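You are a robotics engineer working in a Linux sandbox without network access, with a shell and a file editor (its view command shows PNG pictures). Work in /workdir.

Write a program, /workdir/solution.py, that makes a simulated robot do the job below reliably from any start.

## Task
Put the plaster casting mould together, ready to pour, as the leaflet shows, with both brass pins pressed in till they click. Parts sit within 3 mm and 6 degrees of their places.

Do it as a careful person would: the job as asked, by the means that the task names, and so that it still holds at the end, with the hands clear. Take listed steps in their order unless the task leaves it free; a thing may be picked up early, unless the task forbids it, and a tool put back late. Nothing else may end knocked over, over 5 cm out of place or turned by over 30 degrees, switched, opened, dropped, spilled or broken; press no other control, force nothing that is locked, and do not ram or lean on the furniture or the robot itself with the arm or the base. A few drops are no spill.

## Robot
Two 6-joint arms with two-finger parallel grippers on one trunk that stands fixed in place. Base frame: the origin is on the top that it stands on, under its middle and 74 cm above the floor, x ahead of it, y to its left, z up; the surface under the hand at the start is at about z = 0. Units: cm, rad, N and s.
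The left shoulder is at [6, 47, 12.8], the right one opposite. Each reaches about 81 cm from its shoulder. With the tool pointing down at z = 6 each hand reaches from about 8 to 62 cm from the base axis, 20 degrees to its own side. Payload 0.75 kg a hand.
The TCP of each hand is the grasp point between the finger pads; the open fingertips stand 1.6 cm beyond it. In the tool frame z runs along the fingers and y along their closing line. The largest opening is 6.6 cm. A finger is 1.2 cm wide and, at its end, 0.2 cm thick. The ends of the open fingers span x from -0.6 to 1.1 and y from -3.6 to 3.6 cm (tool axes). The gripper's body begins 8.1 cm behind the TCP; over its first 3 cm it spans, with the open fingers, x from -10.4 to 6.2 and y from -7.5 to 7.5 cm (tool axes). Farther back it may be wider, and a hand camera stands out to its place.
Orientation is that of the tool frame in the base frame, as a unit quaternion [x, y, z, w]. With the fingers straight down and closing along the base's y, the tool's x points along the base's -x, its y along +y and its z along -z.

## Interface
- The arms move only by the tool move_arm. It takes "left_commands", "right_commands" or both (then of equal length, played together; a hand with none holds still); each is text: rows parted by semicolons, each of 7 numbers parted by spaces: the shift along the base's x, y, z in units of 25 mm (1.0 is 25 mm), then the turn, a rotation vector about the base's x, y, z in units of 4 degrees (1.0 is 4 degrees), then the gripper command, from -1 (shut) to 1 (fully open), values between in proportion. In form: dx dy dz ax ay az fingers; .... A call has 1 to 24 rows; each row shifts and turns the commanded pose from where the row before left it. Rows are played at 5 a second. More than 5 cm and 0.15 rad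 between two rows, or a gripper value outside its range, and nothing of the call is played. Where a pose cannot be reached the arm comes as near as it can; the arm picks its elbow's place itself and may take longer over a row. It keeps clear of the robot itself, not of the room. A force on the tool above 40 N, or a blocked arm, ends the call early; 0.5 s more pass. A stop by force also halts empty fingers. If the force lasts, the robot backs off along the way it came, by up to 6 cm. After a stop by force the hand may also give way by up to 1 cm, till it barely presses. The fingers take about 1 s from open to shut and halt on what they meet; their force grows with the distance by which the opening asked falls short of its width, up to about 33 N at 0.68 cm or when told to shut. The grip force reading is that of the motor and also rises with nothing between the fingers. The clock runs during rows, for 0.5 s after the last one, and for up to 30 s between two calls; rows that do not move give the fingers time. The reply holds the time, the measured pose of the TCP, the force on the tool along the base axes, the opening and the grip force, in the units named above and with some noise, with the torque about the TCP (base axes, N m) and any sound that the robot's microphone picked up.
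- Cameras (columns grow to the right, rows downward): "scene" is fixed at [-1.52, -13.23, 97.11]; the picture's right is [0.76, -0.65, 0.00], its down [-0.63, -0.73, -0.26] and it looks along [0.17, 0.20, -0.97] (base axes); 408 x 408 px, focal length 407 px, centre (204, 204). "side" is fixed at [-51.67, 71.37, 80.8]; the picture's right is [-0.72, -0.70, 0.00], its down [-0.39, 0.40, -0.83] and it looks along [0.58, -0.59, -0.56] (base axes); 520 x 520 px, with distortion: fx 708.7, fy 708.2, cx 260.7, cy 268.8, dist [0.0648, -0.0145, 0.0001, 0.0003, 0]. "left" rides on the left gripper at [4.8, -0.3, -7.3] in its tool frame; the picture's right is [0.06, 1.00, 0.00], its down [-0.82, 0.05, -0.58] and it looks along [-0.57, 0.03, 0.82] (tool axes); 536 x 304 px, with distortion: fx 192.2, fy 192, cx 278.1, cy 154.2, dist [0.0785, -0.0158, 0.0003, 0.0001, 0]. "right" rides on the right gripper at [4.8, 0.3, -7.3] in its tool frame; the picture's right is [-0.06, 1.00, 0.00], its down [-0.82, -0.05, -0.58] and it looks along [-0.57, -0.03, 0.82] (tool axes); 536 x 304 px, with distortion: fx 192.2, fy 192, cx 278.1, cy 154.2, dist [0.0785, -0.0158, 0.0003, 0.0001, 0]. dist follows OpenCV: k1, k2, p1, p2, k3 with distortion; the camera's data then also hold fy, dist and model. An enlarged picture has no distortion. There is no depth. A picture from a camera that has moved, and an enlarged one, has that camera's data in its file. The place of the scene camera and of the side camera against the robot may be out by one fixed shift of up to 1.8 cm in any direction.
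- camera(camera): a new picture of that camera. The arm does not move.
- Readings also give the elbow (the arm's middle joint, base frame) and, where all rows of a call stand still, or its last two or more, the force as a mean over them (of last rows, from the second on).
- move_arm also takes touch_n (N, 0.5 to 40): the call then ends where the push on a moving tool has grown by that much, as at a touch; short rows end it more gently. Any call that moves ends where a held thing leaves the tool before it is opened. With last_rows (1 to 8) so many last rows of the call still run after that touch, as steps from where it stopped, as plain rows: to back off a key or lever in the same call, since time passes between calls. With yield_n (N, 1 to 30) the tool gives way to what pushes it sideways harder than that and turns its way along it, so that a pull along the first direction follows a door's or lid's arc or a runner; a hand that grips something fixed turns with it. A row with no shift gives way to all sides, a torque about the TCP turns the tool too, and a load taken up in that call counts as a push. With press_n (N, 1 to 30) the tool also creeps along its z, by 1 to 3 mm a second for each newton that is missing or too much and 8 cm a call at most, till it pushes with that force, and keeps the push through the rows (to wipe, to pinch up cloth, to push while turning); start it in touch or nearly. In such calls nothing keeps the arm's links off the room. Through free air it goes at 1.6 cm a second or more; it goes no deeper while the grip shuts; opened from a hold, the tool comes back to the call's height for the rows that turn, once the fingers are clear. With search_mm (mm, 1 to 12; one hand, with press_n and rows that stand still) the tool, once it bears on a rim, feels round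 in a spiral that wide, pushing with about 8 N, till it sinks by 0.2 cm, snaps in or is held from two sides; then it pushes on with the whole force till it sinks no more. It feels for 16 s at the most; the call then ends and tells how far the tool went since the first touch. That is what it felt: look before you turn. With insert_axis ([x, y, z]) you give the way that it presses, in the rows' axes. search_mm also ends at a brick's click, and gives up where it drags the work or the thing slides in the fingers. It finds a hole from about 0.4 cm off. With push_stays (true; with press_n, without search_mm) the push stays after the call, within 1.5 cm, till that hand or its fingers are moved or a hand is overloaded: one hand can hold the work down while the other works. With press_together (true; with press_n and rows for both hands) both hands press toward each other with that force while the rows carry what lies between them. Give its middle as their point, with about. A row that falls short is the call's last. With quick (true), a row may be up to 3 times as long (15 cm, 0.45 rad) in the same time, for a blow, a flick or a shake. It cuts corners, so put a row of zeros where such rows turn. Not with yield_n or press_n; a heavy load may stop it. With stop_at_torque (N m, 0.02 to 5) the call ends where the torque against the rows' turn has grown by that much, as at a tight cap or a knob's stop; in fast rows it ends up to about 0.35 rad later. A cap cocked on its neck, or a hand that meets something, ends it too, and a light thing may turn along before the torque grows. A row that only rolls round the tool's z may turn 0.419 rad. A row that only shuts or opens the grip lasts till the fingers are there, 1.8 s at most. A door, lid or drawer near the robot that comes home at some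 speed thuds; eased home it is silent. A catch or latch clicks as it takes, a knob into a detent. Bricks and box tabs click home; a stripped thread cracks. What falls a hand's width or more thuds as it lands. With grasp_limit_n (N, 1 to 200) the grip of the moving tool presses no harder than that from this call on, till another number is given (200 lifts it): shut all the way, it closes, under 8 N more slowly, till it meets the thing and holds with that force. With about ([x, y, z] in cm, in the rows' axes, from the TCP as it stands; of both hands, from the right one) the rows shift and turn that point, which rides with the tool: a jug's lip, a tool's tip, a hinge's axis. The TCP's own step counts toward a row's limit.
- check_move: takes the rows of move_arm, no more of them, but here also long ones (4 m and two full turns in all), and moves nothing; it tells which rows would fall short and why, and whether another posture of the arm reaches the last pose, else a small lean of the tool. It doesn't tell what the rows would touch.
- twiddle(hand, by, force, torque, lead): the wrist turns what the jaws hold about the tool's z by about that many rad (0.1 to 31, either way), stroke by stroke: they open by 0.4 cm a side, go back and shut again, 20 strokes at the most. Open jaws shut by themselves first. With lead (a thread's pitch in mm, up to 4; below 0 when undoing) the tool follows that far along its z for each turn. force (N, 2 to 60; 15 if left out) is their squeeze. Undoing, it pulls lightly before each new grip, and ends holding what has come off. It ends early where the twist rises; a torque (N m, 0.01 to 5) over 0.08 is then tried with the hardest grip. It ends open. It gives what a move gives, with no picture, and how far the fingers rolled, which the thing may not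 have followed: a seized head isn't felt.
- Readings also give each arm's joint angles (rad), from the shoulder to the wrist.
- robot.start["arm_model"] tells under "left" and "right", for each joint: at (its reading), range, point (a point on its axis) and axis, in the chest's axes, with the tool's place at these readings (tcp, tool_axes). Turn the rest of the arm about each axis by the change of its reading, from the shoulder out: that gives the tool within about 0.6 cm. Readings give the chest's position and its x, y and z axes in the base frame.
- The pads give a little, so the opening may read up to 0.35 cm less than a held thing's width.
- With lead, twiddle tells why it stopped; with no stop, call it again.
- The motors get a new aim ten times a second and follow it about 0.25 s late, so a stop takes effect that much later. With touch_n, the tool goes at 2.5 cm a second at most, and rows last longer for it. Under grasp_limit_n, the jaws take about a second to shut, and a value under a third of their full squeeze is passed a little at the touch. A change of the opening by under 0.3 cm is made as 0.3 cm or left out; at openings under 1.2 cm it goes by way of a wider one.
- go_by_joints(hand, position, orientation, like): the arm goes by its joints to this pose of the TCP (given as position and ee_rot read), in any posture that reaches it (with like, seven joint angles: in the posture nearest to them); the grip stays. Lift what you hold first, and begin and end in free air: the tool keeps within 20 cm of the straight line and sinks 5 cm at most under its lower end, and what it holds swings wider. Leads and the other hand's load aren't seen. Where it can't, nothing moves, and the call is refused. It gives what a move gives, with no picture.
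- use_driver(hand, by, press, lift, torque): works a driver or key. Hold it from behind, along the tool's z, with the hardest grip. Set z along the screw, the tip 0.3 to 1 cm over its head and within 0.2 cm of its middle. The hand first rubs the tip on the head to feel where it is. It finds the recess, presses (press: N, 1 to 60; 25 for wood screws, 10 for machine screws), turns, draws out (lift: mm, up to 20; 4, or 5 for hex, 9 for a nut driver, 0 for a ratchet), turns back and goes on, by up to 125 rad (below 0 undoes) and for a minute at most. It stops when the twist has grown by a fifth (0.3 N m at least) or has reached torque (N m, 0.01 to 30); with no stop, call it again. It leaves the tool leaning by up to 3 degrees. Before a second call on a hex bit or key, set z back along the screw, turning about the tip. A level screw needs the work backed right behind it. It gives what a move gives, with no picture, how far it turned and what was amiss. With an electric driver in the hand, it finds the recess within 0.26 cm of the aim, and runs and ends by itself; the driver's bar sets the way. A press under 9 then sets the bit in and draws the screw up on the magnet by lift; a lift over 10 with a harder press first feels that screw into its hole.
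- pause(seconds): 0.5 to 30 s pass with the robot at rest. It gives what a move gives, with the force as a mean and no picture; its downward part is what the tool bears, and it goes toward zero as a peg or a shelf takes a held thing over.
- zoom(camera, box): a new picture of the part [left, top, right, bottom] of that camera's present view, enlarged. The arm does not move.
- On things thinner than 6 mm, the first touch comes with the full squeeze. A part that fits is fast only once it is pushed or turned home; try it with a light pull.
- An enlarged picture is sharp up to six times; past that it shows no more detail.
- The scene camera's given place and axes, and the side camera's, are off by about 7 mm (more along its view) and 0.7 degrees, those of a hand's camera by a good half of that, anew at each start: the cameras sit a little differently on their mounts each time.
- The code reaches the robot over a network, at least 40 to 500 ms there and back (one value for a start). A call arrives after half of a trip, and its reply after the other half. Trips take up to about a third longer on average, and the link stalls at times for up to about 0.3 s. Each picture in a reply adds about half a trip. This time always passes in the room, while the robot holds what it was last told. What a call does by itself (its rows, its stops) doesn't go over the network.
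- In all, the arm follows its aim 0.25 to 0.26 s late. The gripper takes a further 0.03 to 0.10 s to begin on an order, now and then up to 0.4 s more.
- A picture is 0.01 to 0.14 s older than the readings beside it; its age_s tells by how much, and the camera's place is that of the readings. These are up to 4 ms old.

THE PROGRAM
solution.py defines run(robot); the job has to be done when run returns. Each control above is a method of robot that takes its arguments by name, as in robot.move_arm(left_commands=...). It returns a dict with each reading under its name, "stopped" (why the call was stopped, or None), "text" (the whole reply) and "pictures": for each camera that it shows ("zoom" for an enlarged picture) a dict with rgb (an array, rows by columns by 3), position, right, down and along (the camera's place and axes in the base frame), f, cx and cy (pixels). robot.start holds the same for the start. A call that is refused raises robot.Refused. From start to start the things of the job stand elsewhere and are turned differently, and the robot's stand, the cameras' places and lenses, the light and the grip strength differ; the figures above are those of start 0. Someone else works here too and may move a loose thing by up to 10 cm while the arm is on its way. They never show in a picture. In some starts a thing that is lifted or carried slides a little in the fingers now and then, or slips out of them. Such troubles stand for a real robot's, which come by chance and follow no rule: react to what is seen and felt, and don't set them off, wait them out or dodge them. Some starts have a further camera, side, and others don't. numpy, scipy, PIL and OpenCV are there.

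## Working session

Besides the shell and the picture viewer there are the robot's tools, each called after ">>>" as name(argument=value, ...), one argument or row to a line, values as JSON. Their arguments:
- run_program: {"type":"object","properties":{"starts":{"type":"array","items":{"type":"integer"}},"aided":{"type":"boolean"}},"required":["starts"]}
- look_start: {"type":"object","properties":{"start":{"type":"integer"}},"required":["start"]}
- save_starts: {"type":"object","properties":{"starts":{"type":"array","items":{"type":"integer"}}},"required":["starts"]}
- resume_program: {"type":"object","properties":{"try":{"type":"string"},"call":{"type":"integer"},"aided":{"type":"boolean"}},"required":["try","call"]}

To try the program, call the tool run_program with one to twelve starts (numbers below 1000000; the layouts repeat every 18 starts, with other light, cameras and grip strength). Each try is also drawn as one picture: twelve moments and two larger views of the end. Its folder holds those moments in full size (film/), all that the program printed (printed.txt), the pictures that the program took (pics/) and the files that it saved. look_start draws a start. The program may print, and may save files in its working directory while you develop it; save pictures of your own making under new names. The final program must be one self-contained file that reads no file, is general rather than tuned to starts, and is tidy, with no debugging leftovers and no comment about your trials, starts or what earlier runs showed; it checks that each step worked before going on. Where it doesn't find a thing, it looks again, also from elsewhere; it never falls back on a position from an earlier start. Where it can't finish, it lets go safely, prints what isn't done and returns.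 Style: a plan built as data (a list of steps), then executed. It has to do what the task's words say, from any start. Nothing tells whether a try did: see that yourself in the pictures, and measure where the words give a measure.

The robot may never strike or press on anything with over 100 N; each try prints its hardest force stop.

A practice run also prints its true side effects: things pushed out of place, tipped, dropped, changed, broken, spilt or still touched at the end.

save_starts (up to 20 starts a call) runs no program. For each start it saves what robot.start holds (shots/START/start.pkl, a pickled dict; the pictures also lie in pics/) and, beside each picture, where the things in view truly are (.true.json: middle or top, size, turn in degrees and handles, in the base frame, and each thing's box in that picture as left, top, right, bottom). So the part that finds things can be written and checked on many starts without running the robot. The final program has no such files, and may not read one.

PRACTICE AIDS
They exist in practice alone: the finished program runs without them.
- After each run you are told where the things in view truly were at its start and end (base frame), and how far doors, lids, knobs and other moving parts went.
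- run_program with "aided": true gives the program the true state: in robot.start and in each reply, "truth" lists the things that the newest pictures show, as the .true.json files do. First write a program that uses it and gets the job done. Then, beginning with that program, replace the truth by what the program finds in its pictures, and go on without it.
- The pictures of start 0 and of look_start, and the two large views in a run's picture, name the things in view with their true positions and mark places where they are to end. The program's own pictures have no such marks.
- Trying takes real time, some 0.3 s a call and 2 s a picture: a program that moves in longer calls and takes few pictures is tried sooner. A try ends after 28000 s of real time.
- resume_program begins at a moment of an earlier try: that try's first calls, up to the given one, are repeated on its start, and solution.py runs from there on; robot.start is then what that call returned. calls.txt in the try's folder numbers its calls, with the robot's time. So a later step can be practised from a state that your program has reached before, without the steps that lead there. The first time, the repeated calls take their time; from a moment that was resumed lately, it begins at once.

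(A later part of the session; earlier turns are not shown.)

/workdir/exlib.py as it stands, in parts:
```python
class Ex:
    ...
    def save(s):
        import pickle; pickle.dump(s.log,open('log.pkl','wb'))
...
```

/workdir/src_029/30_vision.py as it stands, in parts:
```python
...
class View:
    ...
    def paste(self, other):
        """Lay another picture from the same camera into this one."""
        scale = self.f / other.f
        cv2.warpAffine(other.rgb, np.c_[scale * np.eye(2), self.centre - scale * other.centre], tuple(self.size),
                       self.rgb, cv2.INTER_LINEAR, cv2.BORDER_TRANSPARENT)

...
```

View /workdir/runs/030_start333/film.png

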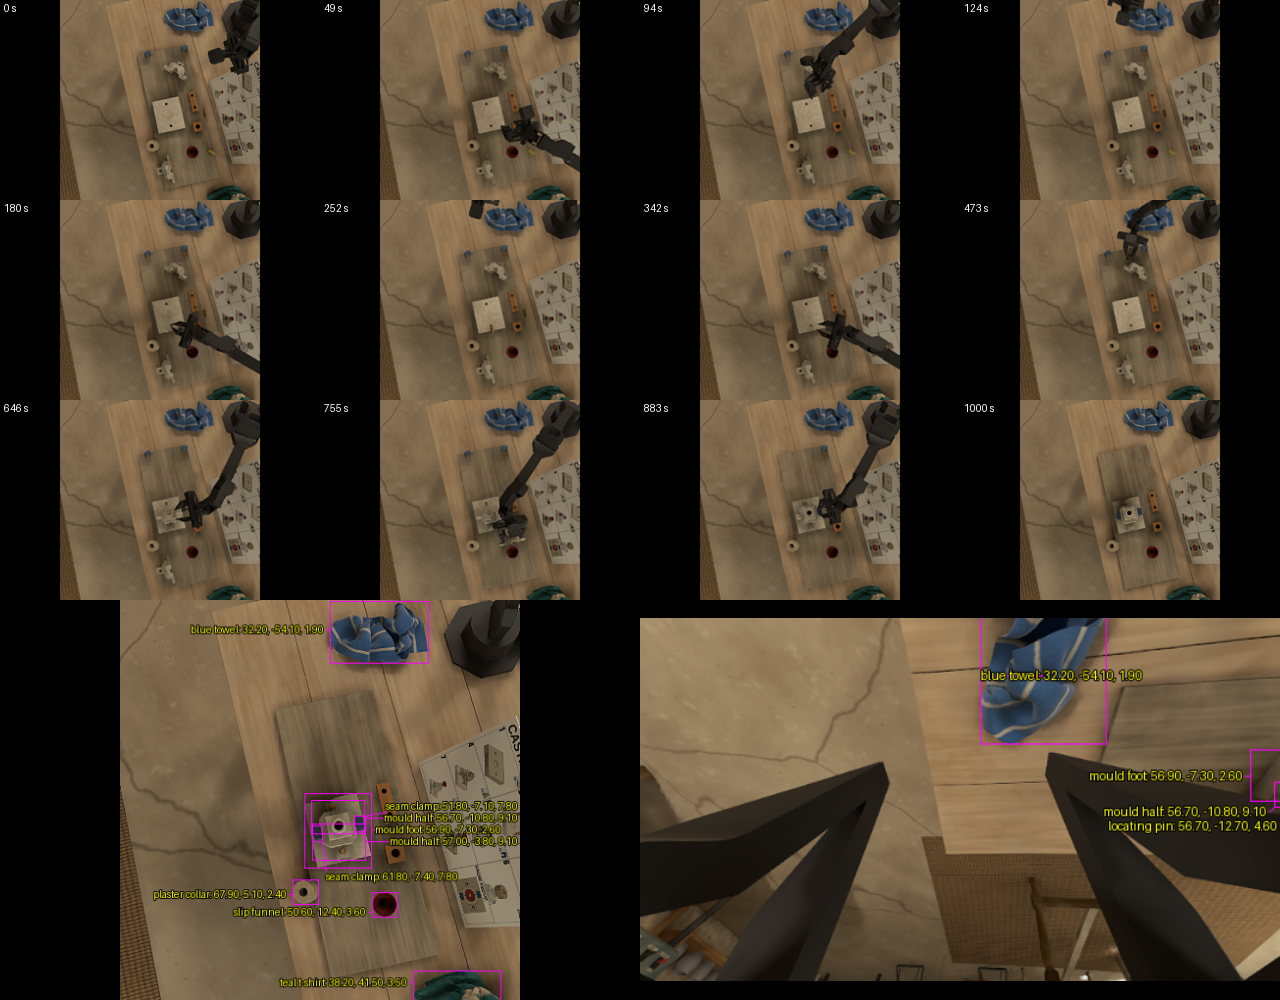

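```bash
cd /workdir; cat src/70_skills.py
```

```text
# ------------------------------------------------------------------ what the hands do

NUDGES = 0.12 * np.array([(0, 0, 0), (0, 0, 0), (1, 1, 0), (-1, -1, 0), (1, -1, 0), (-1, 1, 0)])


class Worker:
    def __init__(self, world):
        self.world = world

    def space(self, arm, without=()):
        return Space(arm, Terrain(self.world.obstacles(without)), slack=0.018 if arm.held else 0.0)

    # -------------------------------------------------------------- getting about

    def park(self, arm):
        if np.abs(arm.q - PARKED).max() > 0.2:
            arm.follow(self.space(arm).route(PARKED))

    def travel(self, arm, pose, opening=None):
        """Take a hand to a pose. To have an opening there, its fingers shut before it goes, or open afterwards."""
        for other in self.world.arms:
            if other is not arm:
                self.park(other)
        if opening is not None and opening < arm.width:
            self.narrow(arm, opening)
        arm.follow(self.space(arm).route(arm.readings_at(pose)))
        if opening is not None:
            arm.set_jaws(opening)

    def narrow(self, arm, opening):
        """Bring empty fingers closer together, at a place where nothing is between them."""
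        if self.space(arm).rooms(np.tile(arm.q, (6, 1)), np.linspace(opening, arm.width, 6))[0].min() < 0.3:
            self.park(arm)
        arm.set_jaws(opening)
        if arm.width > opening + 0.6:
            arm.set_jaws(WIDEST)
            raise Trouble(f"something is between the fingers of the {arm.name} hand")

    def get_ready(self):
        """Take both arms up above all things, and aside."""
        for arm in self.world.arms:
            arm.take_over(max(33 - arm.pose[2, 3], 1.0))
            arm.follow([np.r_[arm.q[0], PARKED[1:5], arm.q[5]], PARKED])

    def get_clear(self, arm):
        """Bring a hand out into free air and set down what it still holds."""
        if arm.held:
            arm.send([], rest=4)
            if not self.still_holds(arm):
                self.world.forget(arm.held)
                arm.held = None
        if self.space(arm).least_room(arm.q) < 2:
            ways = [Z] if arm.held else [-arm.pose[:3, 2], unit(Z - arm.pose[:3, 2]), Z]
            for pose in (shift(distance * way) @ arm.pose for distance in (4, 2) for way in ways):
                if posture_room(arm.readings_at(pose), JOINT_ENDS) > 0.01:
                    arm.glide(pose, pace=0.3)
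                    break
        if arm.astray:
            arm.take_over(1.0)
        if arm.held:
            self.set_down(arm)

    # -------------------------------------------------------------- looking

    def view_of(self, arm, thing, distance, earlier, along=(0, 0, 0)):
        """A hand's picture of a thing from where it shows well, unlike some earlier postures, rather along an axis."""
        poses, costs = self.space(arm).viewpoints(thing.middle, distance)
        postures = arm.readings_at(poses)
        costs += 0.2 * np.linalg.norm(postures - arm.q, axis=1)
        costs -= 14 * np.abs(unit((poses @ arm.camera.local)[:, :3, 3] - thing.middle) @ along)
        for q in earlier:
            costs += 4 * np.exp(-np.linalg.norm((postures - q) * (2, 2, 2, 1, 1, 0.7), axis=1))
        for k in np.flatnonzero(np.isfinite(costs)):
            costs[k] -= 8 * self.world.share_seen(arm.camera.lens, poses[k] @ arm.camera.local, thing)
        if np.isfinite(costs.min()):
            self.travel(arm, poses[costs.argmin()], WIDEST)
        earlier.append(arm.q)
        return arm.camera.picture()

    def calibrate(self, arm):
        """Learn an arm's errors by looking at the foot from postures that differ."""
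        world, good = self.world, 0
        with world.belief.on_trial():
            for _ in range(7):
                view = self.view_of(arm, world.foot, 28 - 2.5 * good, arm.outlooks)
                world.observe_fingers(arm, view)
                good += bool(world.observe(arm.camera, view, world.foot, enough=0.68 - 0.01 * len(arm.outlooks)))
                if good > 1:
                    world.review(arm.camera, view, without=[world.foot])
                if good == 4:
                    arm.calibrated = True
                    return
            raise Trouble(f"the {arm.name} hand does not make out the foot")

    def hand_views(self):
        """Pictures from the hands: of the mould, and then first of places that the camera overhead cannot see."""
        world, scene = self.world, self.world.fixed[0]
        if any(thing.goal for thing in world.things):
            for arm in world.arms:
                yield arm, self.view_of(arm, world.foot, 26, [])
        spots = moved(world.board.pose, grid(np.arange(-42, 43, 1.5), np.arange(-21, 22, 1.5), [1.5]))
        spots = spots[world.obstacles()[map_cells(spots)] < 2]
        unseen = np.where(in_sight(scene.current(scene.lens), spots, world.screens(scene)), 0.05, 1.0)
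        for mirage in world.mirages[-2:]:
            unseen[np.linalg.norm((spots - mirage.middle)[:, :2], axis=1) < 4] = 10
        near = np.linalg.norm(spots[:, None] - spots, axis=2) < 9
        for _ in range(10):
            spot, options = spots[np.argmax(near @ unseen)], []
            for arm in world.arms:
                poses, costs = self.space(arm).viewpoints(spot, 26)
                for pose in poses[costs < min(costs.min() + 1.5, 6)]:
                    lens = View(arm.camera.lens.rgb, pose @ arm.camera.local, arm.camera.lens.f, arm.camera.lens.centre)
                    seen = np.linalg.norm(spots - lens.eye, axis=1) < 36
                    seen[seen] = in_sight(lens, spots[seen], [(*thing.item, 0.5) for thing in world.things
                                                              if thing.kind is not BOARD])
                    options.append((unseen @ seen, arm, pose, seen))
            unseen[np.linalg.norm(spots - spot, axis=1) < 9] *= 0.5
            if options:
                _, arm, pose, seen = max(options, key=lambda option: option[0])
                unseen[seen] *= 0.03
                self.travel(arm, pose, WIDEST)
                yield arm, arm.camera.picture()

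    def survey(self, from_scratch):
        """Bring what is known of all things up to date with the fixed cameras."""
        world = self.world
        for arm in world.arms:
            self.park(arm)
        if from_scratch:
            world.doubt_all()
        for camera in world.fixed:
            view = camera.mosaic()
            for thing in world.review(camera, view):
                if camera is world.fixed[0] and not (thing.goal and self.is_still_there(thing)):
                    world.forget(thing)
            for kind in world.missing():
                world.find(camera, view, kind)
            if camera is world.fixed[0] and camera.white is not None:
                world.map_cloth(camera, view)
            if not world.missing():
                break
        if {BOARD, FOOT} & set(world.missing()):
            raise Trouble("the foot on its board is not to be seen")

    def shows(self, arm, thing, earlier):
        """Whether a thing is borne out from a new side."""
        view = self.view_of(arm, thing, 17, earlier)
        return self.world.refit(arm.camera, view, thing, AT_REST)

    def is_still_there(self, thing):
        """Ask a hand about a thing of which the camera overhead is in doubt."""
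        arm = self.nearest_first(thing)[0]
        verdict = self.shows(arm, thing, thing.outlooks)
        self.park(arm)
        return verdict is not False

    def nearest_first(self, thing):
        return sorted(self.world.arms, key=lambda arm: np.linalg.norm(arm.shoulder - thing.middle))

    def make_sure(self, thing):
        """Look at a thing from the side till it is clear which way round it lies."""
        for arm in self.nearest_first(thing):
            earlier = []
            while thing.ambiguous and len(earlier) < 2:
                view = self.view_of(arm, thing, 17, earlier, along=thing.pose[:3, :3] @ thing.kind.telling)
                if self.world.refit(arm.camera, view, thing, AT_REST) is False:
                    self.lose(thing)
                self.world.tell_apart(arm.camera, view, thing)
        thing.ambiguous = False

    def look_again(self, thing):
        if not self.shows(self.nearest_first(thing)[0], thing, thing.outlooks):
            self.lose(thing)

    def lose(self, thing):
        if self.world.look([thing], self.world.fixed) != [False]:
            self.world.mirages.append(thing)
        self.world.forget(thing)
        raise Trouble(f"the {thing.kind.name} is not where it was thought to be")

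    def search(self, kinds):
        """Look with the hands for things that the fixed cameras do not show."""
        world = self.world
        for arm, view in self.hand_views():
            world.review(arm.camera, view)
            known = list(world.things)
            for kind in world.missing():
                world.find(arm.camera, view, kind)
            for thing in [thing for thing in world.things if thing not in known]:
                if not self.shows(arm, thing, [arm.q]):
                    world.forget(thing)
            if not kinds & set(world.missing()):
                return

    # -------------------------------------------------------------- picking up

    def confirm(self, arm, thing, opening):
        """Look closely at a thing that is about to be taken, and at its neighbours."""
        world, view, stand = self.world, arm.camera.picture(), arm.pose
        is_there = world.refit(arm.camera, view, thing, AT_REST)
        for other in world.review(arm.camera, view, without=[thing]):
            verdict = world.look([other], world.fixed)[0]
            if verdict is False or (verdict is None and not other.doubted):
                other.doubted = True
                raise Trouble(f"the {other.kind.name} seems to have been moved")
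        if is_there is None and (is_there := self.shows(arm, thing, [arm.q])):
            self.travel(arm, stand, opening)
        if not is_there:
            self.lose(thing)
        if thing.bottom < BOARD_TOP + 1:
            world.rest(thing)

    def pick(self, transfer):
        """Take a part and lift it. Does nothing if a close look shows that the grasp has to be chosen anew."""
        thing, arm, grasp, kind = transfer.thing, transfer.arm, transfer.grasp, transfer.thing.kind
        thing.displace(transfer.variant)

        def cost():
            return self.space(arm, [thing]).rate_handling(thing.pose[None] @ grasp.pose, grasp.width, grasp.opening)[0]

        planned = cost()
        arm.tried.append(thing.pose @ grasp.pose)
        self.travel(arm, backed(thing.pose @ grasp.pose, STAND_OFF), grasp.opening)
        self.confirm(arm, thing, grasp.opening)
        if cost() > planned + 1.5:
            return
        arm.settle(backed(thing.pose @ grasp.pose, 2.4), within=0.15)
        if self.world.look([thing], [arm.camera]) == [False]:
            raise Trouble(f"the {kind.name} has gone from under the hand")
        arm.settle(backed(thing.pose @ grasp.pose, 1.2), within=0.09)
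        way = (thing.pose @ grasp.pose - arm.pose)[:3, 3]
        blocked = arm.push(unit(way), np.linalg.norm(way), limit=7) < np.linalg.norm(way) - 0.7
        if not blocked:
            arm.push(-Z, kind.feel_down, limit=4)
            arm.set_jaws(0)
        if blocked or not -0.5 < arm.width - grasp.width < 0.35:
            arm.set_jaws(max(grasp.opening, arm.width + 0.4 * (not blocked)))
            raise Trouble(f"the fingers did not get the {kind.name}")
        arm.held, arm.grasp, thing.goal, thing.match = thing, grasp, None, 1.0
        thing.ride_on(arm)
        thing.loosen(spread((0.05, 0.2, 0.05), (0.06, 0.04, 0.06)), arm.pose @ shift(TIP))
        self.lift(arm)

    def lift(self, arm):
        """Raise the part just taken. If it is seen to have slid in the fingers, it goes back to be taken anew."""
        thing = arm.held
        pinched = moved(inverse(thing.local), TIP)
        arm.glide(raised(arm.pose, LIFT), pace=0.3)
        if not self.sees_held(arm, arm.camera.picture()) or np.linalg.norm(moved(thing.local, pinched) - TIP) > 0.7:
            if self.still_holds(arm):
                self.lower_and_leave(arm, LIFT + 0.3)
            raise Trouble(f"the {thing.kind.name} has slid in the {arm.name} hand")

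    @staticmethod
    def still_holds(arm):
        return arm.width > min(0.6 * arm.grasp.width, 1.5)

    def sees_held(self, arm, view):
        """See how the part lies in the fingers. Tells whether it is still there."""
        thing, pinch = arm.held, inverse(arm.held.local) @ shift(TIP)
        return self.still_holds(arm) and self.world.refit(arm.camera, view, thing, IN_FINGERS, at=pinch,
                                                          ceiling=thing.match + 0.04) is not False

    def drag(self, thing, arm, touch, way):
        """Draw a part along by the shut fingertips on its top."""
        point = inverse(touch)[:3, 3]
        self.travel(arm, shift(thing.top + 3.5 * Z) @ touch, 0.0)
        self.world.look([self.world.foot, thing], [arm.camera])
        arm.settle(shift(thing.top + 0.4 * Z) @ touch, 0.08, point)
        arm.push(-Z, 0.7, 4, point)
        gone = arm.push(unit(way), np.linalg.norm(way), 13, point, bearing=9)
        thing.local, thing.shunts = shift(gone * unit(way)) @ thing.local, thing.shunts + 1
        thing.may_have_moved((0.5, 0.5, 0.05), (0.02, 0.02, 0.15))
        arm.glide(raised(arm.pose, 2.0), pace=0.2)
        self.look_again(thing)

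    # -------------------------------------------------------------- putting down

    @staticmethod
    def hold(arm):
        return Grasp(inverse(arm.held.local), arm.grasp.width, 0.0)

    def sight(self, arm, goal, cameras=()):
        """Look at the held part and at what is to take it."""
        world, view = self.world, arm.camera.picture()
        if not self.sees_held(arm, view):
            raise Trouble(f"the {goal.step.name} has slipped in the {arm.name} hand")
        if world.observe(arm.camera, view, goal.foot) is False and world.look([goal.foot], world.fixed) != [True]:
            raise Trouble("the foot is not where it was thought to be")
        for thing in world.things:
            if thing.goal:
                world.observe(arm.camera, view, thing)
        world.look([goal.foot, *goal.bearers, arm.held], cameras)

    def put(self, arm, goal):
        """Bring the held part over its place, lower it in, let go and see how it sits."""
        thing, step = arm.held, goal.step
        costs = self.space(arm).rate_goal(step.kind, [self.hold(arm)], goal)[..., 0]
        if not np.isfinite(costs.min()):
            raise Trouble(f"the {step.name} cannot be put in as it is held")
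        drop, variant = best_index(costs)
        drop, aside = step.drops[drop], goal.pose[:3, :3] @ step.aside
        thing.displace(inverse(variants(step.kind)[variant]))

        def over(height, offset):
            return shift(height * Z + offset) @ goal.pose @ inverse(thing.local)

        def lower(limit):
            """Go down to where the part may be let go; gives the height that is left."""
            height = (thing.pose - goal.pose)[2, 3]
            return height - arm.push(-Z, height - drop + 0.5 * (drop == 0), limit, thing.local[:3, 3])

        arm.tried.append(over(drop, 0))
        self.travel(arm, over(step.rise, aside))
        goal.foot.may_have_moved((0.03, 0.03, 0.003), (0.0005, 0.0005, 0.004))
        self.sight(arm, goal, self.world.fixed)
        arm.settle(over(step.rise, 0.6 * aside), 0.25, thing.local[:3, 3])
        for nudge in NUDGES:
            for height, offset, within in ((0.8, 0.3 * aside, 0.12), (0.35, nudge, 0.08)):
                arm.settle(over(step.entry + height, offset), within, thing.local[:3, 3])
                self.sight(arm, goal)
            arm.settle(over(step.entry + 0.35, nudge), 0.055, thing.local[:3, 3])
            left = lower(5)
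            if left < max(drop + 0.25, step.entry - 0.35):
                break
            arm.glide(raised(arm.pose, 0.8), pace=0.2)
        else:
            raise Trouble(f"the {step.name} does not go in")
        if left > drop + 0.4:
            lower(10)
        thing.goal, thing.presses = goal, 0
        self.let_go(arm, goal.foot)
        self.inspect(arm, thing)

    def set_down(self, arm, stops=()):
        """Lower the held part onto the board by feel: at one of some stops, or else wherever and however it can be."""
        thing = arm.held
        for poses in (np.reshape(stops, (-1, 4, 4)), resting_places(self.world, thing),
                      resting_places(self.world, thing, rests=[(-thing.pose[2, :3], ALL_ROUND)])):
            costs = self.space(arm).rate_grasps(thing.kind, [self.hold(arm)], poses)
            if np.isfinite(costs).any():
                break
        else:
            raise Trouble(f"there is no room to set the {thing.kind.name} down")
        place, variant, _ = best_index(costs + np.linspace(0, 1, len(costs))[:, None, None])
        tool = poses[place] @ variants(thing.kind)[variant] @ inverse(thing.local)
        self.travel(arm, raised(tool, LIFT))
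        arm.settle(raised(tool, 1.8), within=0.2)
        self.lower_and_leave(arm, 3.0)
        thing.shunts += 1

    def lower_and_leave(self, arm, depth):
        thing = arm.held
        arm.push(-Z, depth, limit=4)
        self.let_go(arm, None)
        thing.may_have_moved(0.15, 0.04)
        self.world.rest(thing)

    def let_go(self, arm, base):
        thing, arm.held = arm.held, None
        thing.ride_on(base)
        arm.set_jaws(max(arm.grasp.opening, arm.width + 0.8))
        arm.glide(backed(arm.pose, 2), pace=0.2)
        arm.glide(backed(arm.pose, STAND_OFF - 2))

    def inspect(self, arm, thing):
        """See where a part has come to rest after the hand has left it."""
        world, foot, earlier = self.world, thing.goal.foot, []
        left_at, home = thing.local, inverse(foot.pose) @ thing.goal.pose
        likely = raised(home, thing.goal.step.drops[0])
        for attempt in range(3):
            thing.local = likely
            if attempt or world.share_seen(arm.camera.lens, arm.camera.pose, thing) < 0.45 \
                    or self.space(arm).rooms(arm.q, np.array(WIDEST))[0] < 0.5:
                thing.local = blend(likely, left_at, 0.3)
                view = self.view_of(arm, thing, 17, earlier)
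                thing.local = likely
            else:
                arm.set_jaws(WIDEST)
                view = arm.camera.picture()
            world.review(arm.camera, view, without=[thing])
            if world.refit(arm.camera, view, thing, SEATED, [left_at, blend(likely, left_at, 0.5)]):
                if world.has_toppled(arm.camera, view, thing.kind, thing.pose, [thing]):
                    break
                world.look([foot, thing], world.fixed)
                if thing.local[2, 3] > home[2, 3] - 0.3:
                    return
        world.forget(thing)
        raise Trouble(f"the {thing.kind.name} has not stayed where it was put")

    def press(self, thing):
        """Push a part home from above with the shut fingertips, and draw it into place if it slides.

        A pin that gives no click counts as home only once a further press feels it to be.
        """
        world, goal, step, options = self.world, thing.goal, thing.goal.step, []
        travel = max((thing.pose - goal.pose)[2, 3], 0.0)
        for aside in np.unique(np.outer((0, 0.5, 1), step.aside), axis=0):
            top = Z * thing.kind.shape.corners[:, 2].max() + aside
            cost, arm, touch = plan_touch(world, thing, moved(thing.pose, top) + np.outer((0, -travel, 1.5, 3.5), Z))
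            options.append((cost + 3 * np.linalg.norm(aside), arm, touch, top))
        cost, arm, touch, top = min(options, key=lambda option: option[0])
        point, thing.presses = inverse(touch)[:3, 3], thing.presses + 1
        if not np.isfinite(cost):
            return

        def over(height):
            return shift(moved(thing.pose, top) + height * Z) @ touch

        self.travel(arm, over(3.5), 0.0)
        if world.look([goal.foot, thing], [arm.camera])[1] is False:
            return self.inspect(arm, thing)
        clicks = arm.clicks
        arm.settle(over(0.4), 0.08, point)
        if arm.clicks == clicks:
            arm.push(-Z, travel + 1.1, 5 if step.slides and travel < 0.15 else step.press, point)
        felt = (moved(arm.pose, point) - moved(goal.pose, top))[2]
        thing.clicked = step.clicks and (arm.clicks > clicks or (abs(felt) < 0.25 and thing.presses > 1))
        if thing.clicked:
            thing.fix(step.place)
            thing.may_have_moved(0.05, 0.02)
        elif felt < -0.55:
            world.forget(thing)
            raise Trouble(f"the fingertips did not meet the {thing.kind.name}")
        else:
            thing.displace(shift(0, 0, max(felt, 0.0) - travel))
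        if step.slides:
            way = (moved(goal.pose, top) - moved(thing.pose, top)) * (1, 1, 0)
            arm.push(unit(way), np.linalg.norm(way), 7, point, bearing=5)
        arm.glide(raised(arm.pose, 1.0), pace=0.2)
        arm.glide(over(3.5))
        if not thing.clicked:
            self.inspect(arm, thing)
```

```bash
cd /workdir; tail -90 runs/030_start333/calls.txt | cut -c1-170; cat devlog.py; ls w | head -100
```

```text
539 868.8 s move_arm
540 870.0 s move_arm
541 871.1 s move_arm
542 872.3 s move_arm
543 873.5 s move_arm
544 874.7 s move_arm
545 875.9 s move_arm
546 877.1 s move_arm
547 878.3 s move_arm
548 879.5 s move_arm
549 880.6 s move_arm
550 881.9 s move_arm
551 883.0 s move_arm
552 884.2 s move_arm
553 885.4 s move_arm
554 886.6 s move_arm
555 887.8 s move_arm
556 889.0 s move_arm
557 890.1 s move_arm
558 891.4 s move_arm
559 892.5 s move_arm
560 893.7 s move_arm
561 894.9 s move_arm
562 896.1 s move_arm
563 897.9 s move_arm
564 899.5 s move_arm
565 901.7 s move_arm
566 903.5 s move_arm
567 905.4 s move_arm
568 905.4 s camera
569 906.8 s zoom
570 907.0 s zoom
571 911.5 s move_arm
572 917.6 s move_arm
573 923.0 s move_arm
574 925.4 s move_arm
575 925.5 s camera
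576 927.8 s move_arm
577 927.8 s camera
578 929.1 s move_arm
579 930.3 s move_arm
580 931.5 s move_arm
581 932.6 s move_arm
582 933.8 s move_arm
583 935.0 s move_arm
584 936.6 s move_arm
585 939.2 s move_arm
586 939.3 s camera
587 945.8 s move_arm
588 950.2 s move_arm
589 950.3 s camera
590 951.1 s zoom
591 951.6 s zoom
592 953.0 s move_arm
593 954.2 s move_arm
594 955.4 s move_arm
595 956.6 s move_arm
596 957.8 s move_arm
597 959.0 s move_arm
598 960.2 s move_arm
599 960.2 s camera
600 961.9 s move_arm
601 963.0 s move_arm
602 964.2 s move_arm
603 964.3 s camera
604 965.9 s move_arm
605 967.1 s move_arm
606 968.3 s move_arm
607 969.5 s move_arm
608 970.7 s move_arm
609 971.9 s move_arm
610 973.0 s move_arm
611 974.2 s move_arm
612 975.4 s move_arm
613 976.6 s move_arm
614 977.8 s move_arm
615 979.0 s move_arm
616 980.2 s move_arm
617 981.4 s move_arm
618 982.6 s move_arm
619 983.8 s move_arm
620 985.4 s move_arm
621 987.5 s move_arm
622 989.3 s move_arm
623 991.2 s move_arm
624 991.2 s camera
625 991.9 s zoom
626 992.1 s zoom
627 999.2 s move_arm
628 1000.0 s move_arm


# ================================================================== practice logging (not in the final program)
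import time as _time, pickle as _pickle, traceback as _tb, os as _os
np.set_printoptions(precision=2, suppress=True, linewidth=200)
_LOG = open("log.txt", "w"); _S = dict(n=0, t=0.0, img=0, depth=0, w=None, truth={}); _REC = []
def _log(*a):
    print(f"{_S['n']:4d} {_S['t']:6.1f} " + "  " * _S['depth'] + " ".join(str(x) for x in a), file=_LOG, flush=True)
def _short(a):
    if isinstance(a, Thing): return f"{a.kind.name}@{np.round(a.middle, 1)}"
    if isinstance(a, (Arm, Camera, Kind)) or type(a).__name__ == "Step": return a.name
    if isinstance(a, Transfer):
        return f"T({_short(a.thing)} cost {a.cost:.1f} {a.arm.name} lean {np.degrees(np.arccos(-a.grasp.pose[2, 2])):.0f} w{a.grasp.width} {'stop ' + _short(a.stops[0]) if len(a.stops) else ''})"
    if isinstance(a, Goal): return f"G({np.round(a.pose[:3, 3], 2)})"
    if isinstance(a, np.ndarray) and a.shape == (4, 4): return f"P({np.round(a[:3, 3], 1)} z{np.round(a[:3, 2], 2)} x{np.round(a[:3, 0], 2)})"
    if isinstance(a, np.ndarray) and a.ndim == 3: return f"{len(a)} poses"
    if isinstance(a, set): a = list(a)
    if isinstance(a, View): return "view"
    if isinstance(a, float): return f"{a:.2f}"
    if isinstance(a, (list, tuple)): return "[" + ",".join(_short(x) for x in a) + "]"
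    return str(a)
def _dump():
    w = _S['w']
    _pickle.dump(dict(things=[(t.kind.name, t.pose, t.goal and t.goal.step.name, t.parent.name if t.parent in w.arms else None) for t in w.things], cloth=w.heaps().astype(np.float16),
        arms=[(a.q, a.offsets, a.width, a.grasp and a.grasp.width, a.camera.local) for a in w.arms]), open(f"world{_S['n']:04d}.pkl", "wb"))
def _true(thing):
    T = _S['truth']; f = T.get("foot"); c = [t for t in T.get(thing.kind.name, []) if np.linalg.norm(np.array(t["centre"]) - thing.middle) < 6]
    if not f or not c: return ""
    t = min(c, key=lambda t: np.linalg.norm(np.array(t["centre"]) - f[0]["centre"] - thing.middle + _S['w'].foot.middle))
    d = _S['w'].foot.pose[:3, :3].T @ (np.array(t["centre"]) - f[0]["centre"]) + (0, 0, 1.4) - moved(thing.goal.step.place, thing.kind.shape.centre)
    return f"TRUE {np.round(10 * d)} t{t['tilt']} footerr {np.round(10 * (_S['w'].foot.middle - f[0]['centre']))}"
def _trace(cls, name):
    f = getattr(cls, name)
    def g(self, *a, **k):
        _log(">", name, *map(_short, a)); _S['depth'] += 1
        try: r = f(self, *a, **k)
        except Trouble as e:
            if not getattr(e, "told", 0): _log("TROUBLE", e); e.told = 1; _dump(); _S.setdefault("troubles", []).append(f"{_S['n']}:{e}")
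            raise
        finally: _S['depth'] -= 1
        if r is not None: _log("<", name, _short(r))
        if name == "take_stock": _dump()
        if name == "inspect" or (name == "press" and a[0].clicked): a = (0, a[-1]); _log("SITS", a[1].goal.step.name, np.round(10 * (moved(a[1].local, a[1].kind.shape.centre) - moved(a[1].goal.step.place, a[1].kind.shape.centre)), 1), f"{np.degrees(misfit(a[1].kind, a[1].local, a[1].goal.step.place)[1]):.1f}deg", _true(a[1]))
        return r
    setattr(cls, name, g)
for _c, _ns in ((Worker, "travel calibrate survey search pick put press inspect let_go get_clear set_down make_sure look_again is_still_there drag lower_and_leave"), (Job, "advance take_stock"), (World, "forget doubt_all")):
    for _n in _ns.split():
        if hasattr(_c, _n): _trace(_c, _n)
def _overlay(view, items, old, screens, text, name):
    c = np.vstack([moved(p, s.corners) for s, p in items]); px = view.project(c)
    lo, hi = np.clip(px.min(0), 0, view.size), np.clip(px.max(0), 0, view.size); m = 0.3 * (hi - lo).max() + 15
    k = 420 / min((hi - lo).max() + 2 * m, view.size.max()); v = view.cut(lo - m, hi + m, k)
    im = np.ascontiguousarray(v.rgb[..., ::-1]); im = np.clip(im * (190 / max(np.percentile(im, 97), 60)), 0, 255).astype(np.uint8)
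    for it, col, r in ((old, (0, 0, 255), 8), (items, (0, 255, 0), 12)):
        for p in expected_edges(v, it, screens).pixels: cv2.circle(im, (int(p[0] * 16), int(p[1] * 16)), r, col, -1, cv2.LINE_AA, 4)
    cv2.putText(im, text, (3, 14), 0, 0.45, (0, 255, 255), 1, cv2.LINE_AA)
    _S['img'] += 1; cv2.imwrite(f"o{_S['img']:04d}_{name}.jpg", im, [cv2.IMWRITE_JPEG_QUALITY, 88])
_align, _observe, _ofing, _adopt, _identify = World.align, World.observe, World.observe_fingers, World.adopt, identify
def _al(self, camera, view, node, items, screens, detail):
    r = _align(self, camera, view, node, items, screens, detail); _S['al'] = (r, items, screens, view.pose); return r
def _ob(self, camera, view, thing, *a, **k):
    _S['al'] = None; r = _observe(self, camera, view, thing, *a, **k)
    if _S['al'] and _S['al'][0][0] is not None:
        (motion, news), items, screens, view.pose = _S['al']; q, seen = quality(view, thing.kind, motion @ items[0][1], screens)
        text = f"{camera.name} {thing.kind.name} {r} q{q:.2f} seen{seen:.2f} d{news[2] @ np.linalg.solve(news[1], news[2]):.0f}"
        if seen > 0.15 and (thing.kind is not BOARD or not camera.parent):
            _overlay(view, [(s, motion @ p) for s, p in items], items, screens, f"{_S['img'] + 1} c{_S['n']} " + text, thing.kind.name)
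        _log(f"o{_S['img']}", text, "mm", np.round(news[2][:3] * 10, 1), "deg", np.round(np.degrees(news[2][3:]), 1), "sd", np.round(np.sqrt(np.diag(news[3]))[:3] * 10, 1))
    return r
def _of(self, arm, view):
    _ofing(self, arm, view); (motion, news), items, screens, view.pose = _S['al']; new = [(s, motion @ p) for s, p in items]
    text = f"fingers {agreement(view, new)[0]:.2f} w{arm.width:.2f}"; _overlay(view, new, items, screens, f"{_S['img'] + 1} " + text, "fingers")
    _log(f"o{_S['img']}", text, np.round(news[2][:3] * 10, 1), "offsets", np.round(arm.offsets * 1000))
def _ad(self, *a):
    t = _adopt(self, *a); _log("adopt", _short(t), f"tilt {np.degrees(np.arccos(t.pose[2, 2])):.0f}"); return t
_tell, _topple = World.tell_apart, World.has_toppled
def _te(self, camera, view, thing):
    z = thing.pose[:3, 2]; _tell(self, camera, view, thing); _log("tell_apart", camera.name, _short(thing), z, "->", thing.pose[:3, 2], "ambiguous" * int(thing.ambiguous))
def _to(self, *a):
    r = _topple(self, *a)
    if r: _log("TOPPLED", a[2].name)
    return r
World.tell_apart, World.has_toppled = _te, _to
def identify(views, kind, spot, *a):
    r = _identify(views, kind, spot, *a); _log("identify", kind.name, np.round(spot, 1), f"{r[0]:.2f}"); return r
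World.align, World.observe, World.observe_fingers, World.adopt = _al, _ob, _of, _ad
_settle, _follow, _set_jaws, _init = Arm.settle, Arm.follow, Arm.set_jaws, World.__init__
def _se(self, pose, within, point=TIP, **k):
    n = _S['n']; _settle(self, pose, within, point, **k)
    _log(f"settle {_S['n'] - n} calls miss mm", np.round(10 * (moved(self.pose, point) - moved(pose, point)), 1), f"{np.degrees(gap(pose, self.pose)[1]):.1f}deg")
_push, _send = Arm.push, Arm.send
def _pu(self, way, depth, limit, point=TIP, *a, **k):
    T = _S['truth']
    if self.held and limit == 5 and T.get("foot") and T.get(self.held.kind.name):
        h = self.held; t = min(T[h.kind.name], key=lambda t: np.linalg.norm(t["centre"] - h.middle))
        e = 10 * (np.array(t["centre"]) - T["foot"][0]["centre"] - h.middle + _S['w'].foot.middle); ray = unit(h.middle - self.camera.pose[:3, 3])
        _log("HELD", h.kind.name, self.name, "true-believed", np.round(e, 1), "ray", ray, "closing", self.pose[:3, 1], f"tilt {t['tilt']} vs {np.degrees(np.arccos(h.pose[2, 2])):.1f}", "axis", h.pose[:3, 2])
    c = self.clicks; _S['push'] = (moved(self.pose, point), point, []); r = _push(self, way, depth, limit, point, *a, **k)
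    _log(f"push {depth:.2f} lim {limit} -> {r:.2f}", "CLICK" * (self.clicks - c), " ".join(_S['push'][2])); _S['push'] = None; return r
def _sn(self, *a, **k):
    _send(self, *a, **k)
    if _S.get('push'):
        p0, point, out = _S['push']; d = 10 * (moved(self.pose, point) - p0); out.append("%.0f,%.0f,%.1f|%.0f,%.0f,%.0f" % (*d, *self.force))
def _sj(self, opening, **k):
    _set_jaws(self, opening, **k); _log(f"jaws {opening:.2f} -> {self.width}")
def _in(self, *a): _init(self, *a); _S['w'] = self
Arm.settle, Arm.push, Arm.send, Arm.set_jaws, World.__init__ = _se, _pu, _sn, _sj, _in
class _Tap:
    def __init__(s, robot): s.r, s.start, s.Refused = robot, robot.start, robot.Refused; s.keep("start", {}, robot.start)
    def keep(s, name, k, r):
        r = dict(r); r["pictures"] = {c: {**p, "rgb": cv2.imencode(".png", p["rgb"])[1]} for c, p in r.get("pictures", {}).items()}; _REC.append((name, k, r))
    def __getattr__(s, name):
        def call(**k):
            r = getattr(s.r, name)(**k); _S['n'] += 1; _S['t'] = r.get("time", _S['t']); s.keep(name, k, r)
            T = r.get("truth") or []; T = T["things"] if isinstance(T, dict) else T
            for nm in {t["name"].split()[-1] for t in T}: _S['truth'][nm] = [t for t in T if t["name"].split()[-1] == nm]
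            if "left_ft_force" in r: _S['F'] = {h: np.round(r.get(h + "_mean force", r[h + "_ft_force"]), 0) for h in ("left", "right")}
            odd = [l for l in r["text"].splitlines() if name not in ("camera", "zoom") and not l.startswith(("time", "left", "right", "chest", "stops so far", "truth"))]
            if odd: _log("TEXT", " | ".join(odd)[:300])
            return r
        return call
_run = run
def run(robot):
    t0 = _time.process_time()
    try: _run(_Tap(robot))
    except Exception: _log(_tb.format_exc()); print(_tb.format_exc()[-250:])
    finally:
        _pickle.dump(_REC, open("rec.pkl", "wb")); w = _S['w']
        for t in w.things: _log("END", _short(t), np.round(t.local[:3, 3], 2) if t.parent else "")
        print(f"cpu {_time.process_time() - t0:.0f}")
a.png
a.txt
b.txt
c114.pkl
cal.pkl
cmp029.py
cmp_029_0.png
cmp_029_1.png
det12.png
det13.png
det17.png
det18.png
det19.png
det22.png
det24.png
det25.png
det27.png
det28.png
det29.png
det34.png
final029.py
fingers.pkl
h.png
leaf.png
leaf15.pkl
leaf730.pkl
m0.png
m1.png
m2.png
mos_018_0.pkl
mos_018_1.pkl
mos_018_2.pkl
mos_018_6.pkl
mos_018_7.pkl
mos_018_8.pkl
mos_019_10.pkl
mos_019_11.pkl
mos_019_12.pkl
mos_019_13.pkl
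mos_019_14.pkl
mos_019_15.pkl
mos_019_16.pkl
mos_019_17.pkl
mos_019_3.pkl
mos_019_4.pkl
mos_019_5.pkl
mos_019_9.pkl
mos_020_109.pkl
mos_020_111.pkl
mos_020_113.pkl
mos_020_114.pkl
mos_020_115.pkl
mos_020_116.pkl
mos_020_117.pkl
mos_020_119.pkl
mos_020_120.pkl
mos_020_121.pkl
mos_020_123.pkl
mos_020_124.pkl
noway.pkl
obs
part.png
r1.txt
r2.txt
rp222.txt
rp230.txt
sol019.py
sol020.py
sol025.py
sol027.py
world12.pkl
world13.pkl
world17.pkl
world18.pkl
world19.pkl
world22.pkl
world24.pkl
world25.pkl
world27.pkl
world28.pkl
world29.pkl
world34.pkl
```

```bash
cd /workdir; ls runs/030_start333/pics | grep png | tail -24; python3 - <<'E'
from PIL import Image, ImageDraw
import glob
ps=sorted(glob.glob('runs/030_start333/pics/*.png'))
ps=[p for p in ps if int(p.split('/')[-1].split('_')[0])>=568]
W=Image.new('RGB',(1608,4*420),'white')
for i,p in enumerate(ps[:12]):
    a=Image.open(p).convert('RGB'); a.thumbnail((536,420))
    W.paste(a,((i%3)*536,(i//3)*420)); ImageDraw.Draw(W).text(((i%3)*536+3,(i//3)*420+3),p.split('/')[-1],fill='red')
W.save('w/a.png')
E
```

```text
541_zoom.png
542_zoom.png
545_right.png
549_right.png
564_right.png
566_right.png
567_zoom.png
568_zoom.png
575_right.png
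585_right.png
618_right.png
619_zoom.png
620_zoom.png
625_right.png
627_right.png
637_right.png
640_right.png
641_zoom.png
642_zoom.png
650_right.png
654_right.png
676_right.png
677_zoom.png
678_zoom.png
```

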